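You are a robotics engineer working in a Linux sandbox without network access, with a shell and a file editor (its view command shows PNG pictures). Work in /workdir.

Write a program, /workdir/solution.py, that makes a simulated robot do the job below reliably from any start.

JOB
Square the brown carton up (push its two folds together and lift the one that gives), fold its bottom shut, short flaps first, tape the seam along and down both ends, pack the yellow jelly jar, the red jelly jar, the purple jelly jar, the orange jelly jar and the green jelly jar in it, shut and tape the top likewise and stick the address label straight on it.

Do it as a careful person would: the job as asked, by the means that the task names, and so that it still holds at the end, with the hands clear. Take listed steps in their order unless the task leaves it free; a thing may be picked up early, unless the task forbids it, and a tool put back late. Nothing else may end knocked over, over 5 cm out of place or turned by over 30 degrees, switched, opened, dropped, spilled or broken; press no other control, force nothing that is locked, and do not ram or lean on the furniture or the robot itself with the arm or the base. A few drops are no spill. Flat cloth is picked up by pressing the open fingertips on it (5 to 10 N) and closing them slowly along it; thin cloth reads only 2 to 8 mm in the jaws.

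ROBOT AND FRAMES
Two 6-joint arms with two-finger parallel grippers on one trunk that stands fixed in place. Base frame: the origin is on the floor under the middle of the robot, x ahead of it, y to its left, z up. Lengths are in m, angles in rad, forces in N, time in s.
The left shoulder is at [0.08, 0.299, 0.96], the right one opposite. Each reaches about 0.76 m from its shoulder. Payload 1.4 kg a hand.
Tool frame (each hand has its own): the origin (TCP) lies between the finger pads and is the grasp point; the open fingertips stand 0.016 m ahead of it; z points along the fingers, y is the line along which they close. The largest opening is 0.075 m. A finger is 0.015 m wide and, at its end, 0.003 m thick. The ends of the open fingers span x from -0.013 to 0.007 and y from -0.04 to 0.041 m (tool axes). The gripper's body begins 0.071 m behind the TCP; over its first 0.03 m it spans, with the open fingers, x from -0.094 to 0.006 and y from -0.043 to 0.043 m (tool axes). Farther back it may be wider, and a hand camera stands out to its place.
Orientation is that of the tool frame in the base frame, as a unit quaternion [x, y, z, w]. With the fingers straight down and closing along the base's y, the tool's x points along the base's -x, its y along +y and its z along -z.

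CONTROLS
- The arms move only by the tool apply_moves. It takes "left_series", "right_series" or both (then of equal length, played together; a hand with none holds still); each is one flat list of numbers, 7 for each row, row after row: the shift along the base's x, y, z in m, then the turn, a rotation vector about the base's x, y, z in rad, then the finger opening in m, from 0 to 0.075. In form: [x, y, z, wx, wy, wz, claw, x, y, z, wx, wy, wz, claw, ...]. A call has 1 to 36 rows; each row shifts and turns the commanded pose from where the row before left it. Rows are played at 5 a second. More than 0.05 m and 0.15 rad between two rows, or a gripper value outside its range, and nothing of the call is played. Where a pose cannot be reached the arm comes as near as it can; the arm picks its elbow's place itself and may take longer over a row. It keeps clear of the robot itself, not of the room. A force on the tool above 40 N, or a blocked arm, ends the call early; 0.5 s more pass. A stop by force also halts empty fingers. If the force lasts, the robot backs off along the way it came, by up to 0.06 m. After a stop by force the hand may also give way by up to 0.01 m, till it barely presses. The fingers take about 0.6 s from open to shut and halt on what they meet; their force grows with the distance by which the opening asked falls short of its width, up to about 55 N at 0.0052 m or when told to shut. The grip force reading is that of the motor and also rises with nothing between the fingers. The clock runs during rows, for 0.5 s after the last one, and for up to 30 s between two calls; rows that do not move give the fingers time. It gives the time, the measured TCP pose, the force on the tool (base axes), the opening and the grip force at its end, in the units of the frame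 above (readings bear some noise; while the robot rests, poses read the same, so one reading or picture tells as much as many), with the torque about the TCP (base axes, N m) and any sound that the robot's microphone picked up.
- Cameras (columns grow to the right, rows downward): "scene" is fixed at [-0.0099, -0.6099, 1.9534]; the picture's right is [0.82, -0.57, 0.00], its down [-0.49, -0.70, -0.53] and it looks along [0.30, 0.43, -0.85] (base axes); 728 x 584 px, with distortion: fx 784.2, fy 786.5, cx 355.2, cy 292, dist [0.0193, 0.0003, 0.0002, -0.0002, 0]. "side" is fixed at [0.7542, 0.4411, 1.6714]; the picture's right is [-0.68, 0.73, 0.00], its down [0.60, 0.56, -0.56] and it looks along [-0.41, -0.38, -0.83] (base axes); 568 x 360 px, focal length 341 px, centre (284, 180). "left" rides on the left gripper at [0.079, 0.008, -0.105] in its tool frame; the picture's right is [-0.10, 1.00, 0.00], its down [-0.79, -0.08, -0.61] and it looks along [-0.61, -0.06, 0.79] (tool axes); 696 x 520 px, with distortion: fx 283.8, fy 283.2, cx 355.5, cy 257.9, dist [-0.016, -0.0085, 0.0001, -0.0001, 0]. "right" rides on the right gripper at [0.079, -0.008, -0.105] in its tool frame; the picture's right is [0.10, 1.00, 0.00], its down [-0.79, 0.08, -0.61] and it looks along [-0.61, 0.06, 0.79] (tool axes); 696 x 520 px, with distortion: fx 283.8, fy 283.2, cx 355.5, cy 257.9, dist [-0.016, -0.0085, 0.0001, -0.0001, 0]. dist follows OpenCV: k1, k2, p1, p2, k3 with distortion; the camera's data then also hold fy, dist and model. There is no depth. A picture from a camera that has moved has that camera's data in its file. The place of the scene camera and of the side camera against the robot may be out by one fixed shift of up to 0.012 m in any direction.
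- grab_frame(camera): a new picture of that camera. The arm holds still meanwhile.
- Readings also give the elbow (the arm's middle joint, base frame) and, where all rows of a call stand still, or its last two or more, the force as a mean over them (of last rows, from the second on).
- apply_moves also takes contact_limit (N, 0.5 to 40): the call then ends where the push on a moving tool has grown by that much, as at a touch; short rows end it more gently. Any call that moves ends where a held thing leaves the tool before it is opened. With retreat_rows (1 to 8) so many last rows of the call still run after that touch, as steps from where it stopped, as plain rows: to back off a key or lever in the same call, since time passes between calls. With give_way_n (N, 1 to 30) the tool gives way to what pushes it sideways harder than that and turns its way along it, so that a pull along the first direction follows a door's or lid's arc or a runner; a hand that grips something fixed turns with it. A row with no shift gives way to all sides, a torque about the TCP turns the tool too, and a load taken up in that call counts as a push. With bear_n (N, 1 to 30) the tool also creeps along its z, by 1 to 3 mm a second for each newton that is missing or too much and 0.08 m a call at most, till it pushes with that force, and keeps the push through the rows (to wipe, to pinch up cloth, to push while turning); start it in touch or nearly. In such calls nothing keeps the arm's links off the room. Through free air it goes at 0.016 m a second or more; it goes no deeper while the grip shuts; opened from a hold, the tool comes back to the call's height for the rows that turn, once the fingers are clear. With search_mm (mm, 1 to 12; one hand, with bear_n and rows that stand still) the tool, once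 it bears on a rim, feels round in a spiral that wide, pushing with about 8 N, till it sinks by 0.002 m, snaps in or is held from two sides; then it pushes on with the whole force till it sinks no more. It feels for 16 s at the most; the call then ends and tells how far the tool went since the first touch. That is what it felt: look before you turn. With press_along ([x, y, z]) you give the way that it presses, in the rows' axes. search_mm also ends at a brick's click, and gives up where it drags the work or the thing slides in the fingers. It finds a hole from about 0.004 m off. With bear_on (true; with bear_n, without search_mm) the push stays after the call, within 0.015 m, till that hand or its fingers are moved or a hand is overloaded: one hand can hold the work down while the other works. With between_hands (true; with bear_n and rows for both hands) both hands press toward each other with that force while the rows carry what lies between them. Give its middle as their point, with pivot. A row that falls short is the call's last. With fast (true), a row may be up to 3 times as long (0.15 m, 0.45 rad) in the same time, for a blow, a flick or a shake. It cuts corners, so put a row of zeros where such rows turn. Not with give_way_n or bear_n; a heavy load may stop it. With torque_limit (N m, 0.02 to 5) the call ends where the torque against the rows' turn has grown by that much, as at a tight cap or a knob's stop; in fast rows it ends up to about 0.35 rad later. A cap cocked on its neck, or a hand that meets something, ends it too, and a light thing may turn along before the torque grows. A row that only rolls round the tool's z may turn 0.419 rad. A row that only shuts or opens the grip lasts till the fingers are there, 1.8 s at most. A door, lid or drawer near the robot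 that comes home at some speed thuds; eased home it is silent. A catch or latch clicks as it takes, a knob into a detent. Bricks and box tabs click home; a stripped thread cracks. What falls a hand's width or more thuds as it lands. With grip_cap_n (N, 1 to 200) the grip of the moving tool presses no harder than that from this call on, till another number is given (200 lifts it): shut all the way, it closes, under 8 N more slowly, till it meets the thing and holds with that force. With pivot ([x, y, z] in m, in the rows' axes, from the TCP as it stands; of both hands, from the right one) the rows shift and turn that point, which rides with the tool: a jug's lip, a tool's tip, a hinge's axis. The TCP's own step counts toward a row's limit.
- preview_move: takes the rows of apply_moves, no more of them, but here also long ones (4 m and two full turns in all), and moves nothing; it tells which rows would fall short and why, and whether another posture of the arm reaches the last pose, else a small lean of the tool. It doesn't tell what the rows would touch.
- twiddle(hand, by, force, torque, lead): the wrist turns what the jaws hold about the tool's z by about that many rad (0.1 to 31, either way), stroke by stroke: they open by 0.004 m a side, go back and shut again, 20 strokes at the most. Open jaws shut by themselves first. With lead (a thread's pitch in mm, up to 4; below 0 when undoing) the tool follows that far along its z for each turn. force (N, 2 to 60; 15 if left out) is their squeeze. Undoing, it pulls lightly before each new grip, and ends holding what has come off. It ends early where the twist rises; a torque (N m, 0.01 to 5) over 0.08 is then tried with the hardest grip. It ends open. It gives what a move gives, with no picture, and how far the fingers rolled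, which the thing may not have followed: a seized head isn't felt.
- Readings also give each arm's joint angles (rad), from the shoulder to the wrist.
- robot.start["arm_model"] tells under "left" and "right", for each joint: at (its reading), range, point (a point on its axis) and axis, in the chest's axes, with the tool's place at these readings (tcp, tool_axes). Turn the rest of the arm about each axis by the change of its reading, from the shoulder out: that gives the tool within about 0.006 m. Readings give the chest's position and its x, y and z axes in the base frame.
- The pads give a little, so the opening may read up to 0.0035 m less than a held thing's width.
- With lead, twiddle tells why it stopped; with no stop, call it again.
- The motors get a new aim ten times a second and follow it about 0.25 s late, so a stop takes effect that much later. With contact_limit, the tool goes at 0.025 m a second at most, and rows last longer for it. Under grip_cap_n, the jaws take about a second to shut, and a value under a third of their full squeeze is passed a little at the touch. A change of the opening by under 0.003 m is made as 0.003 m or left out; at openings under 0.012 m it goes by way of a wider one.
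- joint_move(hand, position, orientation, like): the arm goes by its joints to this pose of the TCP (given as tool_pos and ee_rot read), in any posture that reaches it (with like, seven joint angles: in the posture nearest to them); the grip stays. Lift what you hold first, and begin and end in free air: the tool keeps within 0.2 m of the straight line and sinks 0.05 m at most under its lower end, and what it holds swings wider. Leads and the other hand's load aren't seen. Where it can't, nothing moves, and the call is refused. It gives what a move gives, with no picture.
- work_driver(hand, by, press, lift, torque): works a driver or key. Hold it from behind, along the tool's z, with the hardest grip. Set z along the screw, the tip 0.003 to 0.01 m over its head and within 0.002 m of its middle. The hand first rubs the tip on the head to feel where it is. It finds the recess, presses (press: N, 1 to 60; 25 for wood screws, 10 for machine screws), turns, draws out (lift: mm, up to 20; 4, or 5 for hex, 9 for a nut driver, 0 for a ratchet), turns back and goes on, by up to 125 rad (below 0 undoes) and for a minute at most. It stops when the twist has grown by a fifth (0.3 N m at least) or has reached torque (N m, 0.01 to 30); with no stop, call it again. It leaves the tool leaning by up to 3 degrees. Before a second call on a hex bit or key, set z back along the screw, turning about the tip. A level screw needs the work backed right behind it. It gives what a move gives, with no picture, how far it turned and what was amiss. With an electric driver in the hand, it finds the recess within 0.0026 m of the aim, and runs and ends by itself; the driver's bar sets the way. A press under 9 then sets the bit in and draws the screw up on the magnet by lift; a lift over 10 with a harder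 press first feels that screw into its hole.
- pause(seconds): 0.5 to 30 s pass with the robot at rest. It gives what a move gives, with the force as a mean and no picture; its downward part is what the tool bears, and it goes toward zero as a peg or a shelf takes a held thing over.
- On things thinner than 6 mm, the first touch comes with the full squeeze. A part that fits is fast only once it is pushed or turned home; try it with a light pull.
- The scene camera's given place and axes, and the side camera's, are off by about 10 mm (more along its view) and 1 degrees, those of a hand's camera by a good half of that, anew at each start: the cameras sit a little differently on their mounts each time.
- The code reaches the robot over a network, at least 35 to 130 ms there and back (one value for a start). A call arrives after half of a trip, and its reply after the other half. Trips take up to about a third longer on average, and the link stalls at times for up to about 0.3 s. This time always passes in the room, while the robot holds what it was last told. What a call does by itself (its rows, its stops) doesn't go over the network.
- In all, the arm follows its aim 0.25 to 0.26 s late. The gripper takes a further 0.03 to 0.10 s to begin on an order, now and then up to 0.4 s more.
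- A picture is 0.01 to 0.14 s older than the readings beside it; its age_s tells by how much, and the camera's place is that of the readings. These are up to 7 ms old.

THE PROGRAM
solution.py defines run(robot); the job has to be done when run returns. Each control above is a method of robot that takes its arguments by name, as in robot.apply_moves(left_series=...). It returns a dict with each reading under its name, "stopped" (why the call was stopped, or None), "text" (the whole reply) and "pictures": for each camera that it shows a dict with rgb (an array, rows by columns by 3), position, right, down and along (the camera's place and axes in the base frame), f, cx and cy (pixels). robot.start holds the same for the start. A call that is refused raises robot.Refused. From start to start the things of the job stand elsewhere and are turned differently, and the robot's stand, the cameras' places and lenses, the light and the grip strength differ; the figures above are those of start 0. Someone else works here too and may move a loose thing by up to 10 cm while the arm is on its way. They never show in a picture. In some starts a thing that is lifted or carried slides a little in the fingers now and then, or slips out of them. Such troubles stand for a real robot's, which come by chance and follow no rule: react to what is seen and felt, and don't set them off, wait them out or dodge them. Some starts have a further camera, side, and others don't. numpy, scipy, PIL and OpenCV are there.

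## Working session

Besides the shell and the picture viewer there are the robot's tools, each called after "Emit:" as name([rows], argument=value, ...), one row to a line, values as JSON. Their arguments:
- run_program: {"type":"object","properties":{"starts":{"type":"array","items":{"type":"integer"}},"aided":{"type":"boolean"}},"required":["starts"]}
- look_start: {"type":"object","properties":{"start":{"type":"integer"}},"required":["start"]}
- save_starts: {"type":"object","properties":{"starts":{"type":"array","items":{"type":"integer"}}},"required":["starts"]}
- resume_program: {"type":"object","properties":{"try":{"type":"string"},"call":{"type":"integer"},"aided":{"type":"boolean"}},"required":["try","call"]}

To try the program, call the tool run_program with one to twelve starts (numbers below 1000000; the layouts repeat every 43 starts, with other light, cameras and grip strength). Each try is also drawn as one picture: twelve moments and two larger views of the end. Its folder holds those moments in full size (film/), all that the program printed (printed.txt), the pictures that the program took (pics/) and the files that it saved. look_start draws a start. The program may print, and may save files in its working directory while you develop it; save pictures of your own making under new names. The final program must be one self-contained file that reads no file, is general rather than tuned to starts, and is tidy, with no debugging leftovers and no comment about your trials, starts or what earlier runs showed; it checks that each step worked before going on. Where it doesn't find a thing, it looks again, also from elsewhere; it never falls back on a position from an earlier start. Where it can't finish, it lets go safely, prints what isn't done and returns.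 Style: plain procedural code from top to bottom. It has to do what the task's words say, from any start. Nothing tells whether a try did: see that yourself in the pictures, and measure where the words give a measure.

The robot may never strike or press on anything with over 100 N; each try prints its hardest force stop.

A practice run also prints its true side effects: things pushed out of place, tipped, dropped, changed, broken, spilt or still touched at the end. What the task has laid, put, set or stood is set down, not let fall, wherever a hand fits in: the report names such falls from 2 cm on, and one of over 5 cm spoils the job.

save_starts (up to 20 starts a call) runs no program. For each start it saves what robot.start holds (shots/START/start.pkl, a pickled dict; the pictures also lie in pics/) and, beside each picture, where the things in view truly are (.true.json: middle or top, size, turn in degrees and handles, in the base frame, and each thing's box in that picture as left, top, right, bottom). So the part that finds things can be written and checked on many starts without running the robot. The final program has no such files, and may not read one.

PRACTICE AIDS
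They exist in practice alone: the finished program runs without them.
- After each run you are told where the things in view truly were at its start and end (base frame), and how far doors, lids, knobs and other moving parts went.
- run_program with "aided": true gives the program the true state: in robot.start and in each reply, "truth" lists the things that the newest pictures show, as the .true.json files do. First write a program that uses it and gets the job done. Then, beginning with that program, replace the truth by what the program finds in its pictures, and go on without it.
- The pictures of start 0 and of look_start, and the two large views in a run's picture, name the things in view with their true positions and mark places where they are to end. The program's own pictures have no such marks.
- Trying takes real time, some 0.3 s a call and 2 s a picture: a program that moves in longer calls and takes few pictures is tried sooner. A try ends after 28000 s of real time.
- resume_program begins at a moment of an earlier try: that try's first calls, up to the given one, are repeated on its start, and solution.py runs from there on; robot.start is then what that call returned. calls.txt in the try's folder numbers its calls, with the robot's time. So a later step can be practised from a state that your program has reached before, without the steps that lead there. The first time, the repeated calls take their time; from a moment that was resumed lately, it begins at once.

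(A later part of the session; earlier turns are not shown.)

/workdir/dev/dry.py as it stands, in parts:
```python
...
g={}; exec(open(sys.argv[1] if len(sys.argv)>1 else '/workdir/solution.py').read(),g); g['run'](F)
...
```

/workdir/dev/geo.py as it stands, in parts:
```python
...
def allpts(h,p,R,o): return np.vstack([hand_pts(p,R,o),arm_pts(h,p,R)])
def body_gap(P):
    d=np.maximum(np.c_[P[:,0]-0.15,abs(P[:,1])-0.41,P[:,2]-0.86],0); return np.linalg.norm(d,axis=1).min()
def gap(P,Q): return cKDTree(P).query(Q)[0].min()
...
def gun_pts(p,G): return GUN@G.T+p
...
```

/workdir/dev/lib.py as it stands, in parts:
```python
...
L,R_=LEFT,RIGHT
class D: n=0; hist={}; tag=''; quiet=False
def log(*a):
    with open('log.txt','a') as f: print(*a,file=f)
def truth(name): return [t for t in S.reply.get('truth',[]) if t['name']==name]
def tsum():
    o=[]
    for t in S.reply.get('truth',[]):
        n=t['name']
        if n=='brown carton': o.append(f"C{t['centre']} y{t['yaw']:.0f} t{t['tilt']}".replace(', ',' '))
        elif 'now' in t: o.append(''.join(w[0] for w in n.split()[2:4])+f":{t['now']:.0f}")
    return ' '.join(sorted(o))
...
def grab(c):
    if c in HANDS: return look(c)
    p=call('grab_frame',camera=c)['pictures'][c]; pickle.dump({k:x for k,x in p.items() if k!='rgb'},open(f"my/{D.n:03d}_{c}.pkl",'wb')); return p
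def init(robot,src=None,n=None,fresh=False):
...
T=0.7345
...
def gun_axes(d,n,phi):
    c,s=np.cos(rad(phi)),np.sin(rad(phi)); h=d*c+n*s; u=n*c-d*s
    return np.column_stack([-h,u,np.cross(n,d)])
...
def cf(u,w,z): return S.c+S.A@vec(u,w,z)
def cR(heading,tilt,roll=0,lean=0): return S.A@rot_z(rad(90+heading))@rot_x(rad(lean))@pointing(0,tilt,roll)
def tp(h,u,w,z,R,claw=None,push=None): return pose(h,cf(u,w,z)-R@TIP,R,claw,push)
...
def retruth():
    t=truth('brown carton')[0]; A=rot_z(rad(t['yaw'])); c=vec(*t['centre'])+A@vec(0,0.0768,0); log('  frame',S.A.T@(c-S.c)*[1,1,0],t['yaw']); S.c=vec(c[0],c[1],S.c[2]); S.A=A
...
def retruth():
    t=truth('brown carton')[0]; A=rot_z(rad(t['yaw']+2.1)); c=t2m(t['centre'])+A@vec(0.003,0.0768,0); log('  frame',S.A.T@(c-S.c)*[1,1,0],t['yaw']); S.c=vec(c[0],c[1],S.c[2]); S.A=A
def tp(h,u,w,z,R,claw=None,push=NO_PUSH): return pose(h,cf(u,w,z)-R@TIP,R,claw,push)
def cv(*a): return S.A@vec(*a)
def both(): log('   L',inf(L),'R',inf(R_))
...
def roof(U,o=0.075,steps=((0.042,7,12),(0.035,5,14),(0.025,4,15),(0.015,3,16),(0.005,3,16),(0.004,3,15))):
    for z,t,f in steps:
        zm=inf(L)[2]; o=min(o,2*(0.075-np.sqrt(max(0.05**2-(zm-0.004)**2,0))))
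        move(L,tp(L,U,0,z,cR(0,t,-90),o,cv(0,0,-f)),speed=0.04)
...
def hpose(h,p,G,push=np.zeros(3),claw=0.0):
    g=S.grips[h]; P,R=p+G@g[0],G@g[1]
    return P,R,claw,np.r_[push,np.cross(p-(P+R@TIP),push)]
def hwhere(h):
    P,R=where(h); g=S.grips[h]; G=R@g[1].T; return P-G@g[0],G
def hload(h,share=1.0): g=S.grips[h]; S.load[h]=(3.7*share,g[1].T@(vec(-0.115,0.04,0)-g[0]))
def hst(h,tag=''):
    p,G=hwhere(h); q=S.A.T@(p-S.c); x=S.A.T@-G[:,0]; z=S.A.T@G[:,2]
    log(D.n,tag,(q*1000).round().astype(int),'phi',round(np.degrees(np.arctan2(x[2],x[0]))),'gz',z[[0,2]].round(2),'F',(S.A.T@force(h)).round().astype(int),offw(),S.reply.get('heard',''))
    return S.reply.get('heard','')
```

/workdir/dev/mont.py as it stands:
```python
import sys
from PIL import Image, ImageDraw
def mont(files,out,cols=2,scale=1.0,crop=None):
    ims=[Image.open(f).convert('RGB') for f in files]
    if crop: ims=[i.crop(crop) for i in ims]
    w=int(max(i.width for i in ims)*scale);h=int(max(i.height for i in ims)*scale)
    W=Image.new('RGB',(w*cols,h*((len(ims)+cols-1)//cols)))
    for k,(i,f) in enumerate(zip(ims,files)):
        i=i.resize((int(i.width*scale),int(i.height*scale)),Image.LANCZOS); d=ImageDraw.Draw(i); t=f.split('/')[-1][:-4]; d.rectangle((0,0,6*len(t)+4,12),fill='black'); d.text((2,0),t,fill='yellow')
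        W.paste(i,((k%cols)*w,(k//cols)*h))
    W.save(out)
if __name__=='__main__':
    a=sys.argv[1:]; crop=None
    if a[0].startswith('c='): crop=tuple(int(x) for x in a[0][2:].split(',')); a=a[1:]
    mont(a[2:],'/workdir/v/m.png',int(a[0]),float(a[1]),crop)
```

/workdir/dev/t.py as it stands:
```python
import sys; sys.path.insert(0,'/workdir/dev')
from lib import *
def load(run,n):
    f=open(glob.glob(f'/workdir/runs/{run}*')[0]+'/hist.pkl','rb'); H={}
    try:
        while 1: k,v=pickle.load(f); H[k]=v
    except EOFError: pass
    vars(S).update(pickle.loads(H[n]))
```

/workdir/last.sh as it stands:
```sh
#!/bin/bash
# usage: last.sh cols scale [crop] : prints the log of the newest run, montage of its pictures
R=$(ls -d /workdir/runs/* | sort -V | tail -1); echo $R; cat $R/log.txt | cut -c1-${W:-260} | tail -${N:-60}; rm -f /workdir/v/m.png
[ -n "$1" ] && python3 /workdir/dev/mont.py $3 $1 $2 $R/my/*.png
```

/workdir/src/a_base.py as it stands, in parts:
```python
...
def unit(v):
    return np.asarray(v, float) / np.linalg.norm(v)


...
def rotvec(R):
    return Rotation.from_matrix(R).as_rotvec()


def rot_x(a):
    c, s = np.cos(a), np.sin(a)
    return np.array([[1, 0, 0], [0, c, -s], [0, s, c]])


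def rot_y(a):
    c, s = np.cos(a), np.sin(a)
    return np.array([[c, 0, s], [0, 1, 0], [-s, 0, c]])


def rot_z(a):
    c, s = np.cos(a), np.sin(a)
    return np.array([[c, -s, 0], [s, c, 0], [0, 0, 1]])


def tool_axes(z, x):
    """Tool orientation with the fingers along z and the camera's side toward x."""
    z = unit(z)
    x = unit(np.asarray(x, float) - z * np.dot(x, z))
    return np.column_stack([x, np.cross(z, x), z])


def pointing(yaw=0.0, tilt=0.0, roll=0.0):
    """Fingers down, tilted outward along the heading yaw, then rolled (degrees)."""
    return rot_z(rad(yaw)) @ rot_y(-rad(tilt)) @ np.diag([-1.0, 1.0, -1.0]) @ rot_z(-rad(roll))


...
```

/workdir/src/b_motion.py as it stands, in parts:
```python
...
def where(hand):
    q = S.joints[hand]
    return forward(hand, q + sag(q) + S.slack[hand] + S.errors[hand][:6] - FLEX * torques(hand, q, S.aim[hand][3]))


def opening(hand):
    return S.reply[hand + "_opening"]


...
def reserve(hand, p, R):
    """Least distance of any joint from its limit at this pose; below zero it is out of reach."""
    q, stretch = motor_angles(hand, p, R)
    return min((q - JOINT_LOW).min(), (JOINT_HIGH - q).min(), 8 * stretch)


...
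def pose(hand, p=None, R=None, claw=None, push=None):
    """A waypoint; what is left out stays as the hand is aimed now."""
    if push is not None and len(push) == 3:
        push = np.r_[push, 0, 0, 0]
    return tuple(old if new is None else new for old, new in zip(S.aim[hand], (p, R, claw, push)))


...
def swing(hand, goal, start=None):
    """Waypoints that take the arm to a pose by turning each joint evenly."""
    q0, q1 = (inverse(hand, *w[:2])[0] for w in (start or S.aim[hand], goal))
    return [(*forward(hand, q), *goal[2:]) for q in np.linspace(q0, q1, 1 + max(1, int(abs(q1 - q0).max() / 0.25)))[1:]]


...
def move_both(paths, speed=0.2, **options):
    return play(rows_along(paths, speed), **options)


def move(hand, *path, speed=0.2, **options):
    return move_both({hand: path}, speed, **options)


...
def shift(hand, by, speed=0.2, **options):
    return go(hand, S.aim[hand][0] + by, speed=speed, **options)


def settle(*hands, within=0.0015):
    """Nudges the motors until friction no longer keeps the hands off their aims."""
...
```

```bash
cd /workdir && cat > dev/chk1.py <<'E'
import sys; sys.path.insert(0,'/workdir/dev')
from geo import *
from t import load
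load('050',87); print(S.c,np.degrees(np.arctan2(S.A[1,0],S.A[0,0])))
S.grips={R_:(vec(-0.197,0.024,0.003),pointing(0,30,0)),L:(vec(-0.235,0.024,0),tool_axes(vec(np.sin(rad(10)),0,np.cos(rad(10))),EX))}
for H in (0.177,0.104):
  for cx,az in ((0.43,-126),(0.46,-126),(0.46,-132)):
    S.c=vec(cx,0.03,T+H); S.A=rot_z(rad(az)); u=S.A[:,0]
    print('H',H,cx,az)
    for name,hold in (('l-90',tp(L,-0.04,0,0.004,cR(0,3,-90),0.05)),):
      HP=allpts(L,*hold[:3]); o=''
      for x,z,phi in ((0.125,-0.045,112),(0.125,-0.045,122),(0.11,0.014,112),(0.11,0.014,122),(0.06,0.014,122),(0.02,0.014,122),(0.0,0.014,122)):
        G=gun_axes(-u,EZ,phi); w=hpose(R_,cf(x,0,z),G); P=np.vstack([allpts(R_,*w[:3]),gun_pts(cf(x,0,z),G)])
        o+=f' {x},{phi}: r{reserve(R_,*w[:2]):.2f} g{gap(HP,P)*1000:.0f} b{body_gap(P)*1000:.0f}|'
      print(' A',round(reserve(L,*hold[:2]),2),o)
    for name,hold in (('52,20',tp(R_,0.05,0,0.004,cR(90,20,0),0.04)),('52,35',tp(R_,0.05,0,0.004,cR(90,35,0),0.04)),('0,25,90',tp(R_,0.04,0,0.004,cR(30,25,90),0.04))):
      HP=allpts(R_,*hold[:3]); o=''
      for x,z,phi in ((-0.125,-0.045,108),(-0.125,-0.045,120),(-0.11,0.014,115),(-0.06,0.014,115),(-0.02,0.014,115),(0.06,0.014,100)):
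        G=gun_axes(u,EZ,phi); w=hpose(L,cf(x,0,z),G); P=np.vstack([allpts(L,*w[:3]),gun_pts(cf(x,0,z),G)])
        o+=f' {x},{phi}: r{reserve(L,*w[:2]):.2f} g{gap(HP,P)*1000:.0f}|'
      print(' B',name,round(reserve(R_,*hold[:2]),2),o)
E
python3 dev/chk1.py
```

```text
[0.43  0.045 0.911] -125.9
H 0.177 0.43 -126
 A 0.2  0.125,112: r0.30 g107 b100| 0.125,122: r0.37 g116 b95| 0.11,112: r0.09 g62 b100| 0.11,122: r0.28 g62 b95| 0.06,122: r0.37 g29 b100| 0.02,122: r0.38 g3 b95| 0.0,122: r0.38 g0 b93|
 B 52,20 0.52  -0.125,108: r0.78 g145| -0.125,120: r0.64 g157| -0.11,115: r0.72 g108| -0.06,115: r0.82 g69| -0.02,115: r0.92 g34| 0.06,100: r1.15 g1|
 B 52,35 0.96  -0.125,108: r0.78 g166| -0.125,120: r0.64 g167| -0.11,115: r0.72 g132| -0.06,115: r0.82 g85| -0.02,115: r0.92 g48| 0.06,100: r1.15 g2|
 B 0,25,90 0.44  -0.125,108: r0.78 g111| -0.125,120: r0.64 g125| -0.11,115: r0.72 g76| -0.06,115: r0.82 g34| -0.02,115: r0.92 g5| 0.06,100: r1.15 g2|
H 0.177 0.46 -126
 A 0.09  0.125,112: r0.41 g107 b99| 0.125,122: r0.38 g116 b94| 0.11,112: r0.29 g62 b100| 0.11,122: r0.38 g62 b94| 0.06,122: r0.39 g29 b100| 0.02,122: r0.40 g3 b95| 0.0,122: r0.40 g0 b93|
 B 52,20 0.46  -0.125,108: r0.78 g145| -0.125,120: r0.65 g157| -0.11,115: r0.73 g108| -0.06,115: r0.82 g69| -0.02,115: r0.91 g34| 0.06,100: r1.23 g2|
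 B 52,35 0.92  -0.125,108: r0.78 g166| -0.125,120: r0.65 g167| -0.11,115: r0.73 g132| -0.06,115: r0.82 g85| -0.02,115: r0.91 g48| 0.06,100: r1.23 g2|
 B 0,25,90 0.4  -0.125,108: r0.78 g111| -0.125,120: r0.65 g125| -0.11,115: r0.73 g76| -0.06,115: r0.82 g34| -0.02,115: r0.91 g5| 0.06,100: r1.23 g2|
H 0.177 0.46 -132
 A 0.09  0.125,112: r0.16 g86 b94| 0.125,122: r0.32 g116 b98| 0.11,112: r-0.05 g62 b94| 0.11,122: r0.12 g62 b99| 0.06,122: r0.22 g29 b94| 0.02,122: r0.26 g3 b90| 0.0,122: r0.27 g0 b87|
 B 52,20 0.48  -0.125,108: r0.69 g145| -0.125,120: r0.58 g157| -0.11,115: r0.56 g108| -0.06,115: r0.72 g69| -0.02,115: r0.80 g34| 0.06,100: r1.20 g2|
 B 52,35 0.94  -0.125,108: r0.69 g166| -0.125,120: r0.58 g167| -0.11,115: r0.56 g132| -0.06,115: r0.72 g85| -0.02,115: r0.80 g48| 0.06,100: r1.20 g2|
 B 0,25,90 0.31  -0.125,108: r0.69 g111| -0.125,120: r0.58 g125| -0.11,115: r0.56 g76| -0.06,115: r0.72 g34| -0.02,115: r0.80 g5| 0.06,100: r1.20 g2|
H 0.104 0.43 -126
 A 0.47  0.125,112: r0.41 g107 b66| 0.125,122: r0.37 g116 b43| 0.11,112: r0.39 g62 b98| 0.11,122: r0.37 g62 b95| 0.06,122: r0.37 g29 b97| 0.02,122: r0.38 g3 b93| 0.0,122: r0.38 g0 b91|
 B 52,20 0.79  -0.125,108: r0.78 g145| -0.125,120: r0.64 g157| -0.11,115: r0.72 g108| -0.06,115: r0.82 g69| -0.02,115: r0.92 g34| 0.06,100: r0.88 g1|
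 B 52,35 1.12  -0.125,108: r0.78 g166| -0.125,120: r0.64 g167| -0.11,115: r0.72 g132| -0.06,115: r0.82 g85| -0.02,115: r0.92 g48| 0.06,100: r0.88 g2|
 B 0,25,90 0.7  -0.125,108: r0.78 g111| -0.125,120: r0.64 g125| -0.11,115: r0.72 g76| -0.06,115: r0.82 g34| -0.02,115: r0.92 g5| 0.06,100: r0.88 g2|
H 0.104 0.46 -126
 A 0.37  0.125,112: r0.41 g107 b90| 0.125,122: r0.38 g116 b70| 0.11,112: r0.41 g62 b98| 0.11,122: r0.38 g62 b97| 0.06,122: r0.39 g29 b97| 0.02,122: r0.40 g3 b92| 0.0,122: r0.40 g0 b90|
 B 52,20 0.7  -0.125,108: r0.78 g145| -0.125,120: r0.65 g157| -0.11,115: r0.73 g108| -0.06,115: r0.82 g69| -0.02,115: r0.91 g34| 0.06,100: r0.97 g2|
 B 52,35 1.18  -0.125,108: r0.78 g166| -0.125,120: r0.65 g167| -0.11,115: r0.73 g132| -0.06,115: r0.82 g85| -0.02,115: r0.91 g48| 0.06,100: r0.97 g2|
 B 0,25,90 0.6  -0.125,108: r0.78 g111| -0.125,120: r0.65 g125| -0.11,115: r0.73 g76| -0.06,115: r0.82 g34| -0.02,115: r0.91 g5| 0.06,100: r0.97 g2|
H 0.104 0.46 -132
 A 0.37  0.125,112: r0.42 g107 b79| 0.125,122: r0.37 g116 b57| 0.11,112: r0.23 g62 b92| 0.11,122: r0.37 g62 b96| 0.06,122: r0.37 g29 b91| 0.02,122: r0.37 g3 b88| 0.0,122: r0.37 g0 b86|
 B 52,20 0.72  -0.125,108: r0.69 g145| -0.125,120: r0.58 g157| -0.11,115: r0.64 g108| -0.06,115: r0.72 g69| -0.02,115: r0.80 g34| 0.06,100: r0.99 g2|
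 B 52,35 1.21  -0.125,108: r0.69 g166| -0.125,120: r0.58 g167| -0.11,115: r0.64 g132| -0.06,115: r0.72 g85| -0.02,115: r0.80 g48| 0.06,100: r0.99 g2|
 B 0,25,90 0.51  -0.125,108: r0.69 g111| -0.125,120: r0.58 g125| -0.11,115: r0.64 g76| -0.06,115: r0.72 g34| -0.02,115: r0.80 g5| 0.06,100: r0.99 g2|
```

```bash
cd /workdir && cat >> dev/lib.py <<'E'
def getgun2():
    G=rot_z(rad(7)); c=vec(0.6532,-0.3208,T+0.03); S.grips={R_:(vec(-0.197,0.024,0.003),pointing(0,30,0))}
    p,R=hpose(R_,c,G)[:2]
    move(R_,*swing(R_,pose(R_,p-R[:,2]*0.1,R,0.05,NO_PUSH)))
    go(R_,p,speed=0.1); settle(R_); go(R_,claw=0.0); move(R_,pose(R_),pose(R_))
    P,R=where(R_); S.grips[R_]=(G.T@(P-c),G.T@R); hload(R_); S.trim[R_]=np.zeros(6)
    shift(R_,vec(0,0,0.1),speed=0.1)
def rollers(h,pts,bias,d,holder=None,speed=0.04,gain=0.6,tag=''):
    "pts: (u,z,phi,fu,fz) carton frame; bias mutable"
    ws=[hpose(h,cf(x,0,z)+bias,gun_axes(d,EZ,phi),cv(fu,0,fz)) for x,z,phi,fu,fz in pts]
    paths={h:ws}
    if holder: paths[holder]=[pose(holder,push=cv(-0.8*q[3],0,-15)) for q in pts]
    move_both(paths,speed=speed); x,z,phi,fu,fz=pts[-1]
    e=cf(x,0,z)-hwhere(h)[0]; n=cv(fu,0,fz)
    if n.any(): n=unit(n); e-=n*(e@n)
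    bias+=gain*e; bias[:]=np.clip(bias,-0.03,0.03)
    return hst(h,tag)
E
cat > solution.py <<'E'
import sys; sys.path.insert(0,'/workdir/dev')
from lib import *
@main
def run(robot):
    init(robot,'050',87); D.quiet=True
    move(L,tp(L,-0.01,0,0.03,cR(0,5,-90),0.06,cv(0,0,-6)),tp(L,-0.01,0,0.065,cR(0,9,-90),0.075),tp(L,-0.065,0,0.065,cR(0,12,-90),0.075),speed=0.06); settle(L)
    roof(-0.065,steps=((0.042,10,12),(0.035,9,14),(0.025,8,15),(0.015,7,16),(0.005,7,16),(0.004,7,15))); both()
    getgun2(); grab('scene'); retruth(); u=S.A[:,0]
    G=gun_axes(-u,EZ,118)
    move(R_,*swing(R_,hpose(R_,cf(0.17,0,0.0),G)),hpose(R_,cf(0.145,0,-0.042),G)); settle(R_); hst(R_,'hover'); grab(R_)
    b=np.zeros(3); r=lambda *p,**k: rollers(R_,p,b,-u,L,**k)
    r((0.125,-0.042,118,0,0),tag='touch')
    r((0.124,-0.042,118,-5,0),tag='press')
    r((0.124,-0.03,118,-5,0),tag='up'); r((0.124,-0.018,118,-5,0),tag='up'); r((0.124,-0.006,118,-4,0),tag='up')
    r((0.121,0.008,120,-1.5,-1.5),(0.11,0.0145,120,0,-2),tag='corner')
    r((0.105,0.0145,120,0,-4),tag='top')
    for x in (0.08,0.05,0.02): r((x,0.0145,120,0,-4),tag='top')
    grab('scene')
    r((0.02,0.0145,126,0,-4),tag='tilt'); r((0.02,0.0145,132,0,-4),tag='tilt'); r((0.02,0.03,132,0,0),tag='lift'); r((0.08,0.05,130,0,0),tag='back')
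    grab('scene'); log(tsum())
E
python3 dev/dry.py
```

```text
   L [-0.06  -0.023 -0.004] R [0.153 0.042 0.094]
Traceback (most recent call last):
  File "/workdir/dev/lib.py", line 74, in run
    try: f(robot)
         ~^^^^^^^
  File "<string>", line 8, in run
  File "/workdir/dev/lib.py", line 123, in retruth
    t=truth('brown carton')[0]; A=rot_z(rad(t['yaw']+2.1)); c=t2m(t['centre'])+A@vec(0.003,0.0768,0); log('  frame',S.A.T@(c-S.c)*[1,1,0],t['yaw']); S.c=vec(c[0],c[1],S.c[2]); S.A=A
      ~~~~~~~~~~~~~~~~~~~~~^^^
IndexError: list index out of range


dry: calls 102 time 18
```

```bash
cd /workdir && cat >> dev/lib.py <<'E'
_retruth=retruth
def retruth():
    if truth('brown carton'): _retruth()
E
python3 dev/dry.py
```

```text
dry: calls 120 time 38
```

Emit:
resume_program(try="runs/050_start17", call=87, aided=true)

```text
start 17: the program ran to its end; ended at 186 s after 34 calls; force stops 0; side effects: pc carton front bottom is still touched; pc gun is still touched; picture: runs/092_start17/film.png
truly, at the start (base frame, m): brown carton middle [0.445, 0.085, 0.742], turned -90.0 degrees; jelly jar middle [0.331, 0.439, 0.772], turned 65.0 degrees; brown carton inside top [0.4, 0.085, 0.818], turned -90.0 degrees; jelly jar middle [0.409, 0.342, 0.772], turned -115.0 degrees; jelly jar middle [0.426, 0.441, 0.772], turned -154.0 degrees; jelly jar middle [0.51, -0.43, 0.772], turned -110.0 degrees; jelly jar middle [0.369, -0.496, 0.772], turned 27.0 degrees; address label middle [0.54, 0.305, 0.815], turned -90.0 degrees; red tape gun middle [0.489, -0.303, 0.769], turned 5.0 degrees; parcel twine middle [0.61, -0.49, 0.778], turned -90.0 degrees; brown carton right bottom flap middle [0.36, -0.1, 0.744], turned to -0.0 degrees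 (shut 90.0, open 0.0); gift tag box middle [0.57, 0.535, 0.755], turned -82.0 degrees; brown carton right wall middle [0.445, -0.1, 0.744], turned to 2.0 degrees (shut 90.0, open 0.0); brown carton back bottom flap middle [0.356, -0.065, 0.751], turned to 0.0 degrees (shut 90.0, open 0.0); brown carton back wall middle [0.445, -0.065, 0.751], turned to 178.0 degrees (shut 90.0, open 0.0); label feeder middle [0.566, 0.305, 0.777], turned -90.0 degrees
truly, at the end (base frame, m): brown carton middle [0.364, 0.079, 0.866], turned -129.0 degrees; jelly jar middle [0.331, 0.439, 0.772], turned 65.0 degrees; brown carton inside top [0.423, 0.031, 0.911], turned -129.0 degrees; jelly jar middle [0.409, 0.342, 0.772], turned -115.0 degrees; jelly jar middle [0.426, 0.441, 0.772], turned -154.0 degrees; jelly jar middle [0.51, -0.43, 0.772], turned -110.0 degrees; jelly jar middle [0.369, -0.496, 0.772], turned 27.0 degrees; address label middle [0.54, 0.305, 0.815], turned -90.0 degrees; brown carton left bottom flap middle [0.469, 0.087, 0.913], turned to 90.0 degrees (shut 90.0, open 0.0); brown carton front bottom flap middle [0.393, 0.055, 0.917], turned to 90.3 degrees (shut 90.0, open 0.0); red tape gun middle [0.296, -0.133, 1.052], turned 45.0 degrees; brown carton left wall middle [0.493, 0.116, 0.866], turned to 89.2 degrees (shut 90.0, open 0.0); brown carton back bottom flap middle [0.452, 0.005, 0.917], turned to 90.0 degrees (shut 90.0, open 0.0); brown carton back wall middle [0.481, -0.02, 0.866], turned to 90.8 degrees (shut 90.0, open 0.0); brown carton right bottom flap middle [0.376, -0.027, 0.913], turned to 90.0 degrees (shut 90.0, open 0.0); brown carton left top flap middle [0.494, 0.117, 0.782], turned to -1.3 degrees (shut 90.0, open 0.0)
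truly, parts that move: brown carton right bottom flap turns from 90 (shut) to 0 (open) degrees: -0 at the start, -2.7 to 99.5 on the way, 90 at the end; brown carton right wall turns from 90 (shut) to 0 (open) degrees: 2 at the start, 2 to 113.9 on the way, 89 at the end; brown carton back bottom flap turns from 90 (shut) to 0 (open) degrees: 0 at the start, -13.9 to 90.3 on the way, 90 at the end; brown carton back wall turns from 90 (shut) to 0 (open) degrees: 178 at the start, 66.1 to 178 on the way, 90.8 at the end; brown carton left bottom flap turns from 90 (shut) to 0 (open) degrees: 0 at the start, 0 to 103.9 on the way, 90 at the end; brown carton front bottom flap turns from 90 (shut) to 0 (open) degrees: 0 at the start, -3.4 to 90.3 on the way, 90.3 at the end; brown carton left wall turns from 90 (shut) to 0 (open) degrees: 2 at the start, 2 to 113.9 on the way, 89.2 at the end; brown carton front top flap turns from 90 (shut) to 0 (open) degrees: 0 at the start, 0 to 2.1 on the way, 1.8 at the end
```

```bash
cd /workdir && ./last.sh 2 0.9
```

```text
/workdir/runs/092_start17
   L [-0.063 -0.019  0.002] R [0.154 0.042 0.093]
  frame [ 0.003  0.001 -0.   ] -129.0
  !reserve right -0.01 [ 1.3  -0.18  2.12  1.55 -1.13 -0.66]
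104 hover [143   0 -41] phi 61 gz [-0.  0.] F [-1  1 -4] ([0.004, -0.0], -129.0, 44.0, 92) 
106 touch [127   0 -44] phi 62 gz [-0.01  0.  ] F [ 1  1 -5] ([0.005, -0.001], -129.0, 44.0, 92) 
107 press [125  -7 -50] phi 62 gz [0.   0.03] F [ 7  1 -5] ([0.006, -0.0], -129.0, 43.0, 92) 
108 up [124  -4 -34] phi 62 gz [-0.    0.03] F [ 5 -2 -5] ([0.008, 0.003], -129.0, 43.0, 92) 
109 up [123  -3 -21] phi 62 gz [0.   0.03] F [ 5  0 -5] ([0.011, 0.005], -129.0, 44.0, 92) 
110 up [102   0  12] phi 57 gz [-0.01  0.03] F [ 0  2 -5] ([0.008, 0.004], -129.0, 46.0, 91) 
111 corner [110   7  12] phi 60 gz [-0.01  0.  ] F [-1 -2 -1] ([0.01, 0.006], -129.0, 46.0, 92) 
112 top [111   8  10] phi 61 gz [-0.01 -0.  ] F [ 1  1 -2] ([0.009, 0.005], -129.0, 46.0, 92) 
113 top [82 -1 10] phi 61 gz [-0. -0.] F [ 2  2 -2] ([0.0, -0.003], -129.0, 47.0, 92) rip
114 top [50  0  9] phi 61 gz [-0. -0.] F [ 4  2 -1] ([0.0, -0.003], -129.0, 47.0, 92) rip
115 top [21 -1  9] phi 61 gz [-0. -0.] F [ 3  0 -1] ([-0.0, -0.004], -129.0, 47.0, 91) rip
117 tilt [17  4  8] phi 55 gz [-0.01 -0.  ] F [-3 -2  1] ([0.003, -0.0], -129.0, 48.0, 91) 
118 tilt [22  3  6] phi 50 gz [-0.   -0.01] F [-2  0  0] ([0.003, -0.001], -129.0, 48.0, 91) 
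119 lift [14 -3 28] phi 48 gz [-0.    0.01] F [ 3  3 -6] ([0.001, -0.004], -129.0, 47.0, 91) 
120 back [76  1 51] phi 50 gz [-0.01 -0.  ] F [ 0  0 -4] ([0.004, -0.003], -129.0, 45.0, 92) 
C[0.364 0.079 0.866] y-129 t90 bb:90 bw:91 fb:90 lb:90 lt:-1 lw:89 rb:90
```

View /workdir/v/m.png

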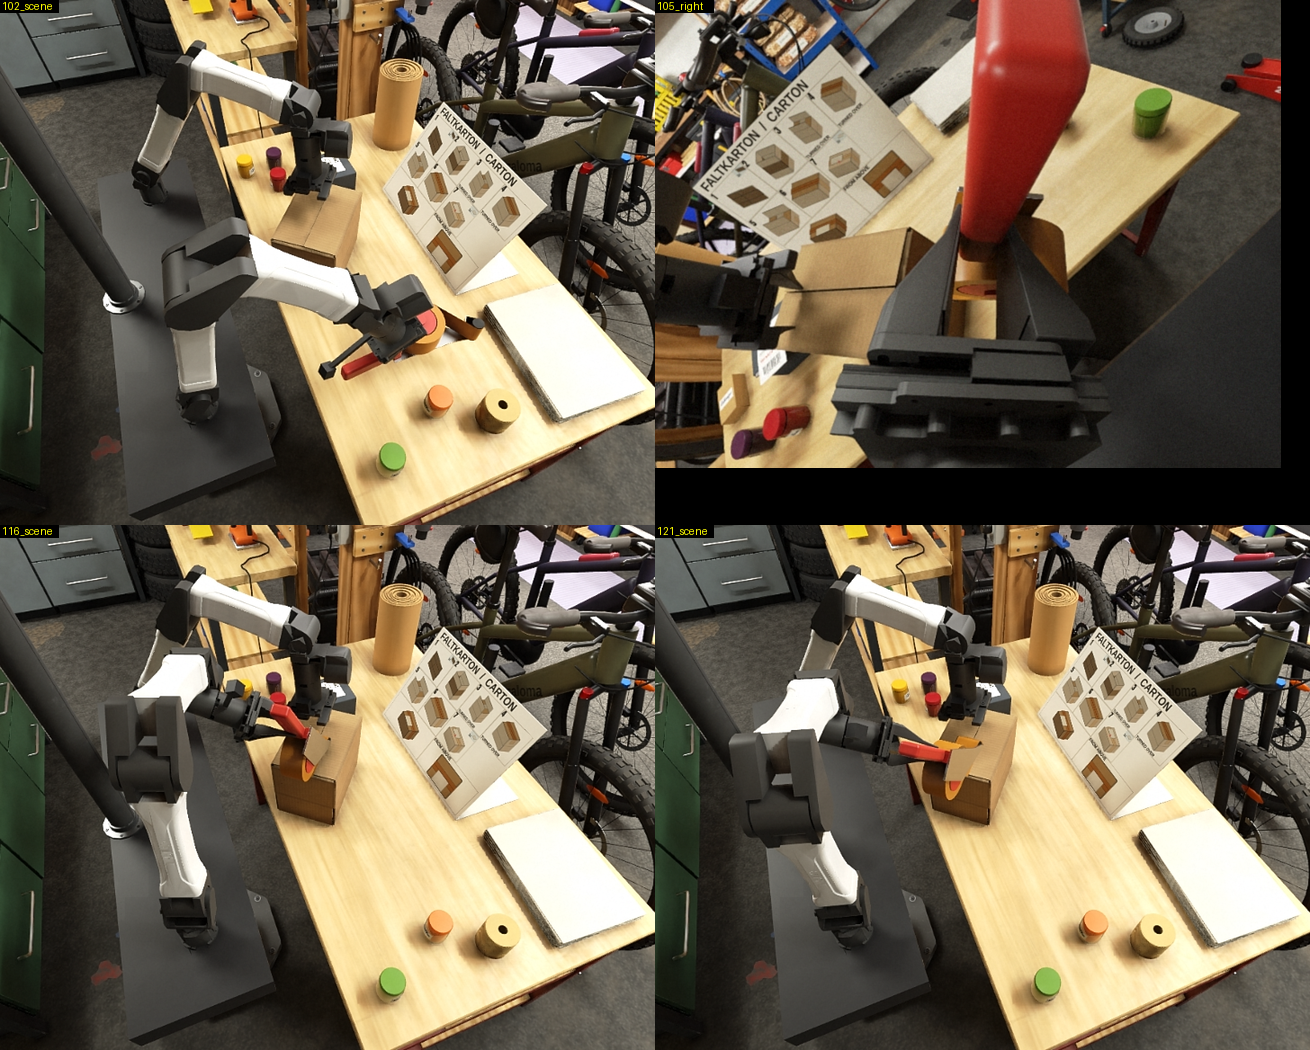

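```bash
cd /workdir && cat > solution.py <<'E'
import sys; sys.path.insert(0,'/workdir/dev')
from lib import *
@main
def run(robot):
    init(robot,'092',106); D.quiet=True; u=S.A[:,0]
    def mv(x,y,z,f,tag,phi=118):
        move_both({R_:[hpose(R_,cf(x,y,z),gun_axes(-u,EZ,phi),-f*u)],L:[pose(L,push=cv(0.8*f,0,-15-f/2))]},speed=0.03)
        r=hst(R_,tag); log('      ',tsum()[:40],S.reply['right_opening']); return r
    for y,f in ((0,8),(0.008,6),(-0.008,6),(0.016,6)):
        mv(0.13,y,-0.045,0,'off')
        if mv(0.124,y,-0.045,f,f'press {y} {f}') or mv(0.124,y,-0.032,f,'up') or mv(0.124,y,-0.018,f,'up'): break
        mv(0.124,y,-0.022,0,'rel')
    grab('scene'); grab(L)
E
python3 dev/dry.py
```

```text
dry: calls 128 time 23
```

Emit:
resume_program(try="runs/092_start17", call=106, aided=true)

```text
start 17: the program ran to its end; ended at 185 s after 14 calls; force stops 0; side effects: pc carton back bottom is still touched; pc carton front bottom is still touched; pc gun is still touched; picture: runs/093_start17/film.png
truly, at the start (base frame, m): brown carton middle [0.445, 0.085, 0.742], turned -90.0 degrees; jelly jar middle [0.331, 0.439, 0.772], turned 65.0 degrees; brown carton inside top [0.4, 0.085, 0.818], turned -90.0 degrees; jelly jar middle [0.409, 0.342, 0.772], turned -115.0 degrees; jelly jar middle [0.426, 0.441, 0.772], turned -154.0 degrees; jelly jar middle [0.51, -0.43, 0.772], turned -110.0 degrees; jelly jar middle [0.369, -0.496, 0.772], turned 27.0 degrees; address label middle [0.54, 0.305, 0.815], turned -90.0 degrees; red tape gun middle [0.489, -0.303, 0.769], turned 5.0 degrees; parcel twine middle [0.61, -0.49, 0.778], turned -90.0 degrees; brown carton right bottom flap middle [0.36, -0.1, 0.744], turned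 to -0.0 degrees (shut 90.0, open 0.0); gift tag box middle [0.57, 0.535, 0.755], turned -82.0 degrees; brown carton right wall middle [0.445, -0.1, 0.744], turned to 2.0 degrees (shut 90.0, open 0.0); brown carton back bottom flap middle [0.356, -0.065, 0.751], turned to 0.0 degrees (shut 90.0, open 0.0); brown carton back wall middle [0.445, -0.065, 0.751], turned to 178.0 degrees (shut 90.0, open 0.0); label feeder middle [0.566, 0.305, 0.777], turned -90.0 degrees
truly, at the end (base frame, m): brown carton middle [0.364, 0.079, 0.866], turned -129.0 degrees; jelly jar middle [0.331, 0.439, 0.772], turned 65.0 degrees; brown carton inside top [0.423, 0.031, 0.911], turned -129.0 degrees; jelly jar middle [0.409, 0.342, 0.772], turned -115.0 degrees; jelly jar middle [0.426, 0.441, 0.772], turned -154.0 degrees; jelly jar middle [0.51, -0.43, 0.772], turned -110.0 degrees; jelly jar middle [0.369, -0.496, 0.772], turned 27.0 degrees; address label middle [0.54, 0.305, 0.815], turned -90.0 degrees; brown carton left bottom flap middle [0.469, 0.087, 0.913], turned to 90.0 degrees (shut 90.0, open 0.0); brown carton front bottom flap middle [0.393, 0.055, 0.917], turned to 90.3 degrees (shut 90.0, open 0.0); red tape gun middle [0.272, -0.154, 0.984], turned 41.0 degrees; brown carton left wall middle [0.493, 0.116, 0.866], turned to 88.9 degrees (shut 90.0, open 0.0); brown carton back bottom flap middle [0.452, 0.004, 0.919], turned to 87.3 degrees (shut 90.0, open 0.0); brown carton back wall middle [0.481, -0.02, 0.866], turned to 91.1 degrees (shut 90.0, open 0.0); brown carton right bottom flap middle [0.376, -0.028, 0.913], turned to 90.0 degrees (shut 90.0, open 0.0); brown carton left top flap middle [0.494, 0.117, 0.782], turned to -1.3 degrees (shut 90.0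, open 0.0)
truly, parts that move: brown carton right bottom flap turns from 90 (shut) to 0 (open) degrees: -0 at the start, -0 to 90 on the way, 90 at the end; brown carton right wall turns from 90 (shut) to 0 (open) degrees: 2 at the start, 2 to 89.3 on the way, 89 at the end; brown carton back bottom flap turns from 90 (shut) to 0 (open) degrees: 0 at the start, 0 to 87.4 on the way, 87.3 at the end; brown carton back wall turns from 90 (shut) to 0 (open) degrees: 178 at the start, 90.7 to 178 on the way, 91.1 at the end; brown carton front bottom flap turns from 90 (shut) to 0 (open) degrees: 90.3 at the start, 49.1 to 90.3 on the way, 90.3 at the end; brown carton left bottom flap turns from 90 (shut) to 0 (open) degrees: 90 at the start, 87.6 to 90 on the way, 90 at the end; brown carton left wall turns from 90 (shut) to 0 (open) degrees: 89.3 at the start, 88.9 to 89.3 on the way, 88.9 at the end; brown carton back top flap turns from 90 (shut) to 0 (open) degrees: 0.4 at the start, 0.4 to 0.4 on the way, 0.4 at the end
```

```bash
cd /workdir && ./last.sh 2 1.0
```

```text
/workdir/runs/093_start17
107 off [128   2 -44] phi 62 gz [-0.01  0.  ] F [ 0 -1 -4] ([0.006, 0.001], -129.0, 43.0, 92) 
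       C[0.363 0.079 0.866] y-129 t90 bb:87 bw: 0.0218
108 press 0 8 [123  -9 -54] phi 61 gz [0.01 0.03] F [ 8  0 -6] ([0.005, -0.001], -129.0, 43.0, 93) 
       C[0.364 0.079 0.866] y-129 t90 bb:87 bw: 0.0219
109 up [122  -9 -42] phi 62 gz [0.   0.03] F [10  1 -6] ([0.006, -0.0], -129.0, 42.0, 93) 
       C[0.364 0.079 0.866] y-129 t90 bb:87 bw: 0.0219
110 up [122  -8 -28] phi 62 gz [-0.    0.03] F [ 7 -1 -7] ([0.006, -0.001], -129.0, 41.0, 93) 
       C[0.364 0.079 0.866] y-129 t90 bb:87 bw: 0.0219
111 rel [128   3 -24] phi 63 gz [-0.01 -0.  ] F [-2 -2 -3] ([0.007, 0.0], -129.0, 42.0, 93) 
       C[0.364 0.079 0.866] y-129 t90 bb:87 bw: 0.0219
112 off [128   6 -46] phi 61 gz [-0.    0.01] F [-1 -1 -3] ([0.011, 0.007], -129.0, 44.0, 92) 
       C[0.364 0.079 0.866] y-129 t90 bb:87 bw: 0.0219
113 press 0.008 6 [124   1 -52] phi 61 gz [0.   0.03] F [ 8  2 -7] ([0.013, 0.007], -129.0, 43.0, 92) 
       C[0.364 0.079 0.866] y-129 t90 bb:87 bw: 0.0219
114 up [124   1 -40] phi 62 gz [0.   0.02] F [ 8  2 -6] ([0.013, 0.007], -129.0, 43.0, 93) 
       C[0.364 0.079 0.866] y-129 t90 bb:87 bw: 0.0219
115 up [123   1 -27] phi 62 gz [0.   0.02] F [ 5  1 -6] ([0.013, 0.007], -129.0, 42.0, 93) 
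       C[0.364 0.079 0.866] y-129 t90 bb:87 bw: 0.0219
116 rel [128  10 -24] phi 63 gz [-0.01 -0.  ] F [ 1  1 -4] ([0.013, 0.007], -129.0, 43.0, 93) 
       C[0.364 0.079 0.866] y-129 t90 bb:87 bw: 0.0219
117 off [128  -2 -42] phi 61 gz [-0.02 -0.01] F [ 1  3 -4] ([-0.001, -0.007], -129.0, 42.0, 93) 
       C[0.364 0.079 0.866] y-129 t90 bb:87 bw: 0.0219
118 press -0.008 6 [124 -11 -49] phi 62 gz [-0.    0.01] F [10  2 -5] ([-0.002, -0.01], -129.0, 41.0, 94) rip
       C[0.364 0.079 0.866] y-129 t90 bb:87 bw: 0.0219
```

```bash
cd /workdir && cat >> dev/lib.py <<'E'
def rollers(h,pts,y,d,holder=None,speed=0.04,tag=''):
    "pts: (u,z,phi,fu,fz) carton frame"
    paths={h:[hpose(h,cf(x,y,z),gun_axes(d,EZ,phi),cv(fu,0,fz)) for x,z,phi,fu,fz in pts]}
    if holder: paths[holder]=[pose(holder,push=cv(-0.8*q[3],0,-16)) for q in pts]
    move_both(paths,speed=speed); return hst(h,tag)
def droop(h,a): g=S.grips[h]; S.grips[h]=(g[0],rot_y(-rad(a))@g[1])
LGRIP=(vec(-0.24,0.024,0.005),tool_axes(vec(np.sin(rad(10)),0,np.cos(rad(10))),EX)); RGRIP=(vec(-0.197,0.024,0.003),pointing(0,30,0))
HG=rot_z(rad(8))@rot_y(rad(5))@rot_x(rad(90)); HP=vec(0.39,-0.03,1.07)-HG@vec(-0.22,0.024,0)
def handover(a,b):
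    S.grips[b]=LGRIP if b==L else RGRIP
    w=hpose(b,HP,HG,claw=0.06); back=pose(b,w[0]-w[1][:,2]*0.07,w[1],0.06,NO_PUSH)
    move_both({a:swing(a,hpose(a,HP,HG))}); move(b,*swing(b,back)); settle(a); p,G=hwhere(a)
    move(b,hpose(b,p,G,claw=0.06),speed=0.08); settle(b); grab(b)
    go(b,claw=0.0); move(b,pose(b),pose(b))
    p,G=hwhere(a); P,R=where(b); g=(G.T@(P-p),G.T@R); log('grip',g[0],np.degrees(rotvec(g[1]@S.grips[b][1].T)),opening(b))
    S.grips[b]=(g[0]*[1,0,1]+vec(0,0.024,0),rot_y(rotvec(g[1]@S.grips[b][1].T)[1])@S.grips[b][1])
    hload(b); S.load[a]=NO_LOAD
    move_both({a:[pose(a,claw=0.06)]*3,b:[pose(b)]*3}); shift(a,-S.aim[a][1][:,2]*0.08,speed=0.1); S.trim={h:np.zeros(6) for h in HANDS}
E
cat > solution.py <<'E'
import sys; sys.path.insert(0,'/workdir/dev')
from lib import *
@main
def run(robot):
    init(robot,'092',106); D.quiet=True; u=S.A[:,0]; droop(R_,3.3)
    r=lambda *p,**k: rollers(R_,p,0,-u,L,**k)
    r((0.135,-0.042,118,0,0),tag='off'); settle(R_)
    r((0.125,-0.042,118,0,0),(0.124,-0.04,118,-6,0),tag='press')
    r((0.124,-0.025,118,-6,0),tag='up'); r((0.124,-0.012,118,-5,0),tag='up')
    r((0.124,-0.004,118,-2.5,0),(0.121,0.008,120,-1,-1),(0.11,0.0145,120,0,-2),tag='corner')
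    r((0.108,0.0145,120,0,-4),tag='top')
    for x in (0.08,0.05,0.015): r((x,0.0145,122,0,-4),tag='top')
    for phi in (130,135,140):
        if r((0.015,0.0145,phi,0,-4),tag='tilt')=='snap': break
    r((0.02,0.04,130,0,0),tag='lift'); r((0.06,0.10,125,0,0),tag='back'); r((0.10,0.16,125,0,0),tag='back')
    move(L,pose(L,push=NO_PUSH),tp(L,-0.065,0,0.06,S.aim[L][1]),speed=0.05)
    move(L,*swing(L,pose(L,vec(0.33,0.3,1.05),pointing(-40,45,0),0.06)))
    grab('scene'); log(tsum())
    handover(R_,L); grab('scene'); grab(R_)
E
python3 dev/dry.py
```

```text
  !reserve right -0.27 [ 1.22 -0.04  1.38  1.81 -1.14 -0.89]
13] phi 45 gz [-0.01 -0.01] F [0 1 0] None 
118 tilt [17  2 12] phi 40 gz [-0.01 -0.01] F [0 1 0] None 
119 lift [23  2 37] phi 51 gz [-0.01 -0.01] F [0 1 0] None 
120 back [62  2 98] phi 56 gz [-0.01 -0.01] F [0 1 0] None 
  !reserve right -0.27 [ 1.22 -0.04  1.38  1.81 -1.14 -0.89]
Traceback (most recent call last):
  File "/workdir/dev/lib.py", line 74, in run
    try: f(robot)
         ~^^^^^^^
  File "<string>", line 15, in run
  File "<string>", line 6, in <lambda>
  File "/workdir/dev/lib.py", line 214, in rollers
    move_both(paths,speed=speed); return hst(h,tag)
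    ~~~~~~~~~^^^^^^^^^^^^^^^^^^^
  File "/workdir/src/b_motion.py", line 150, in move_both
    return play(rows_along(paths, speed), **options)
  File "/workdir/dev/lib.py", line 40, in play
    if reserve(h,*m[:2])<-0.08: raise Trouble('reach')
                                ^^^^^^^^^^^^^^^^^^^^^^
lib.Trouble: reach


dry: calls 120 time 18
```

```bash
cd /workdir && sed -i 's/r((0.06,0.10,125,0,0),tag=.back.); r((0.10,0.16,125,0,0),tag=.back.)/r((0.04,0.09,135,0,0),tag="back"); r((0.05,0.15,150,0,0),tag="back")/' solution.py && python3 dev/dry.py
```

```text
dry: calls 136 time 44
```

Emit:
resume_program(try="runs/092_start17", call=106, aided=true)

```text
start 17: the program ran to its end; ended at 222 s after 33 calls; force stops 0; side effects: pc gun is still touched; picture: runs/094_start17/film.png
truly, at the start (base frame, m): brown carton middle [0.445, 0.085, 0.742], turned -90.0 degrees; jelly jar middle [0.331, 0.439, 0.772], turned 65.0 degrees; brown carton inside top [0.4, 0.085, 0.818], turned -90.0 degrees; jelly jar middle [0.409, 0.342, 0.772], turned -115.0 degrees; jelly jar middle [0.426, 0.441, 0.772], turned -154.0 degrees; jelly jar middle [0.51, -0.43, 0.772], turned -110.0 degrees; jelly jar middle [0.369, -0.496, 0.772], turned 27.0 degrees; address label middle [0.54, 0.305, 0.815], turned -90.0 degrees; red tape gun middle [0.489, -0.303, 0.769], turned 5.0 degrees; parcel twine middle [0.61, -0.49, 0.778], turned -90.0 degrees; brown carton right bottom flap middle [0.36, -0.1, 0.744], turned to -0.0 degrees (shut 90.0, open 0.0); gift tag box middle [0.57, 0.535, 0.755], turned -82.0 degrees; brown carton right wall middle [0.445, -0.1, 0.744], turned to 2.0 degrees (shut 90.0, open 0.0); brown carton back bottom flap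 middle [0.356, -0.065, 0.751], turned to 0.0 degrees (shut 90.0, open 0.0); brown carton back wall middle [0.445, -0.065, 0.751], turned to 178.0 degrees (shut 90.0, open 0.0); label feeder middle [0.566, 0.305, 0.777], turned -90.0 degrees
truly, at the end (base frame, m): brown carton middle [0.391, 0.075, 0.866], turned -126.0 degrees; jelly jar middle [0.331, 0.439, 0.772], turned 65.0 degrees; brown carton inside top [0.453, 0.029, 0.911], turned -126.0 degrees; jelly jar middle [0.409, 0.342, 0.772], turned -115.0 degrees; jelly jar middle [0.426, 0.441, 0.772], turned -154.0 degrees; jelly jar middle [0.51, -0.43, 0.772], turned -110.0 degrees; jelly jar middle [0.369, -0.496, 0.772], turned 27.0 degrees; address label middle [0.54, 0.305, 0.815], turned -90.0 degrees; red tape gun middle [0.455, -0.03, 1.081], turned 4.0 degrees; brown carton right bottom flap middle [0.409, -0.032, 0.915], turned to 87.6 degrees (shut 90.0, open 0.0); brown carton front bottom flap middle [0.415, 0.057, 0.94], turned to 52.3 degrees (shut 90.0, open 0.0); brown carton back bottom flap middle [0.49, -0.001, 0.942], turned to 50.1 degrees (shut 90.0, open 0.0); brown carton right wall middle [0.386, -0.062, 0.866], turned to 89.1 degrees (shut 90.0, open 0.0); brown carton left bottom flap middle [0.495, 0.088, 0.915], turned to 87.8 degrees (shut 90.0, open 0.0); brown carton back wall middle [0.513, -0.018, 0.866], turned to 90.9 degrees (shut 90.0, open 0.0); brown carton right top flap middle [0.386, -0.061, 0.782], turned to 1.3 degrees (shut 90.0, open 0.0)
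truly, parts that move: brown carton right bottom flap turns from 90 (shut) to 0 (open) degrees: -0 at the start, -0 to 90 on the way, 87.6 at the end; brown carton right wall turns from 90 (shut) to 0 (open) degrees: 2 at the start, 2 to 89.1 on the way, 89.1 at the end; brown carton back bottom flap turns from 90 (shut) to 0 (open) degrees: 0 at the start, 0 to 87.3 on the way, 50.1 at the end; brown carton back wall turns from 90 (shut) to 0 (open) degrees: 178 at the start, 90.9 to 178 on the way, 90.9 at the end; brown carton left bottom flap turns from 90 (shut) to 0 (open) degrees: 89.8 at the start, 87.8 to 90 on the way, 87.8 at the end; brown carton front bottom flap turns from 90 (shut) to 0 (open) degrees: 90.1 at the start, 52.3 to 90.3 on the way, 52.3 at the end; brown carton left wall turns from 90 (shut) to 0 (open) degrees: 88.9 at the start, 88.5 to 89.1 on the way, 89.1 at the end; brown carton left top flap turns from 90 (shut) to 0 (open) degrees: -1.3 at the start, -1.3 to -1.3 on the way, -1.3 at the end
```

```bash
cd /workdir && ./last.sh 2 0.8
```

```text
/workdir/runs/094_start17
107 off [134   5 -41] phi 61 gz [-0.01 -0.01] F [-1 -2 -3] ([0.004, 0.004], -129.0, 49.0, 90) 
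110 press [126 -12 -47] phi 63 gz [0.02 0.03] F [ 3 -5 -3] ([-0.001, -0.0], -129.0, 53.0, 89) rip
111 up [126 -11 -35] phi 63 gz [0.02 0.03] F [ 6 -1 -7] ([-0.001, 0.001], -129.0, 52.0, 89) 
112 up [125 -12 -21] phi 63 gz [0.01 0.03] F [ 5 -2 -6] ([-0.002, -0.0], -129.0, 53.0, 89) rip
113 corner [124  -9   0] phi 63 gz [0.02 0.02] F [ 3  1 -6] ([-0.004, -0.001], -129.0, 56.0, 88) 
114 top [129 -17 -11] phi 66 gz [0.03 0.05] F [ 0  0 -2] ([-0.008, -0.001], -129.0, 61.0, 86) 
115 top [124 -16 -29] phi 69 gz [0.04 0.05] F [ 4  0 -5] ([-0.006, 0.0], -129.0, 62.0, 87) 
116 top [124 -15 -45] phi 75 gz [0.05 0.05] F [ 7  0 -5] ([-0.003, 0.002], -129.0, 67.0, 87) rip
117 top [115 -11 -55] phi 81 gz [0.06 0.04] F [10  0 -5] ([-0.009, -0.004], -127.0, 72.0, 87) 
118 tilt [114 -12 -74] phi 75 gz [0.07 0.05] F [ 3 -2 -2] ([-0.008, -0.002], -127.0, 67.0, 87) 
119 tilt [115 -11 -85] phi 71 gz [0.08 0.05] F [ 5 -2 -3] ([-0.01, -0.005], -126.0, 63.0, 87) 
120 tilt [109  -8 -92] phi 67 gz [0.09 0.03] F [ 5 -1 -3] ([-0.008, -0.005], -126.0, 60.0, 88) 
121 lift [100  -8 -26] phi 70 gz [0.07 0.01] F [10  2 -6] ([-0.019, -0.019], -124.0, 55.0, 90) 
122 back [42 -5 80] phi 47 gz [0.01 0.02] F [ 0  1 -5] ([-0.027, -0.028], -124.0, 53.0, 88) snap
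123 back [ 49  -6 145] phi 31 gz [0.02 0.02] F [-2 -1 -2] ([-0.027, -0.03], -124.0, 53.0, 88) 
C[0.391 0.075 0.866] y-126 t90 bb:50 fb:52 ft:-1 lb:88 lw:89 rb:88 rw:89
grip [-0.24   0.028  0.004] [-0.534  0.082  0.56 ] 0.0218
```

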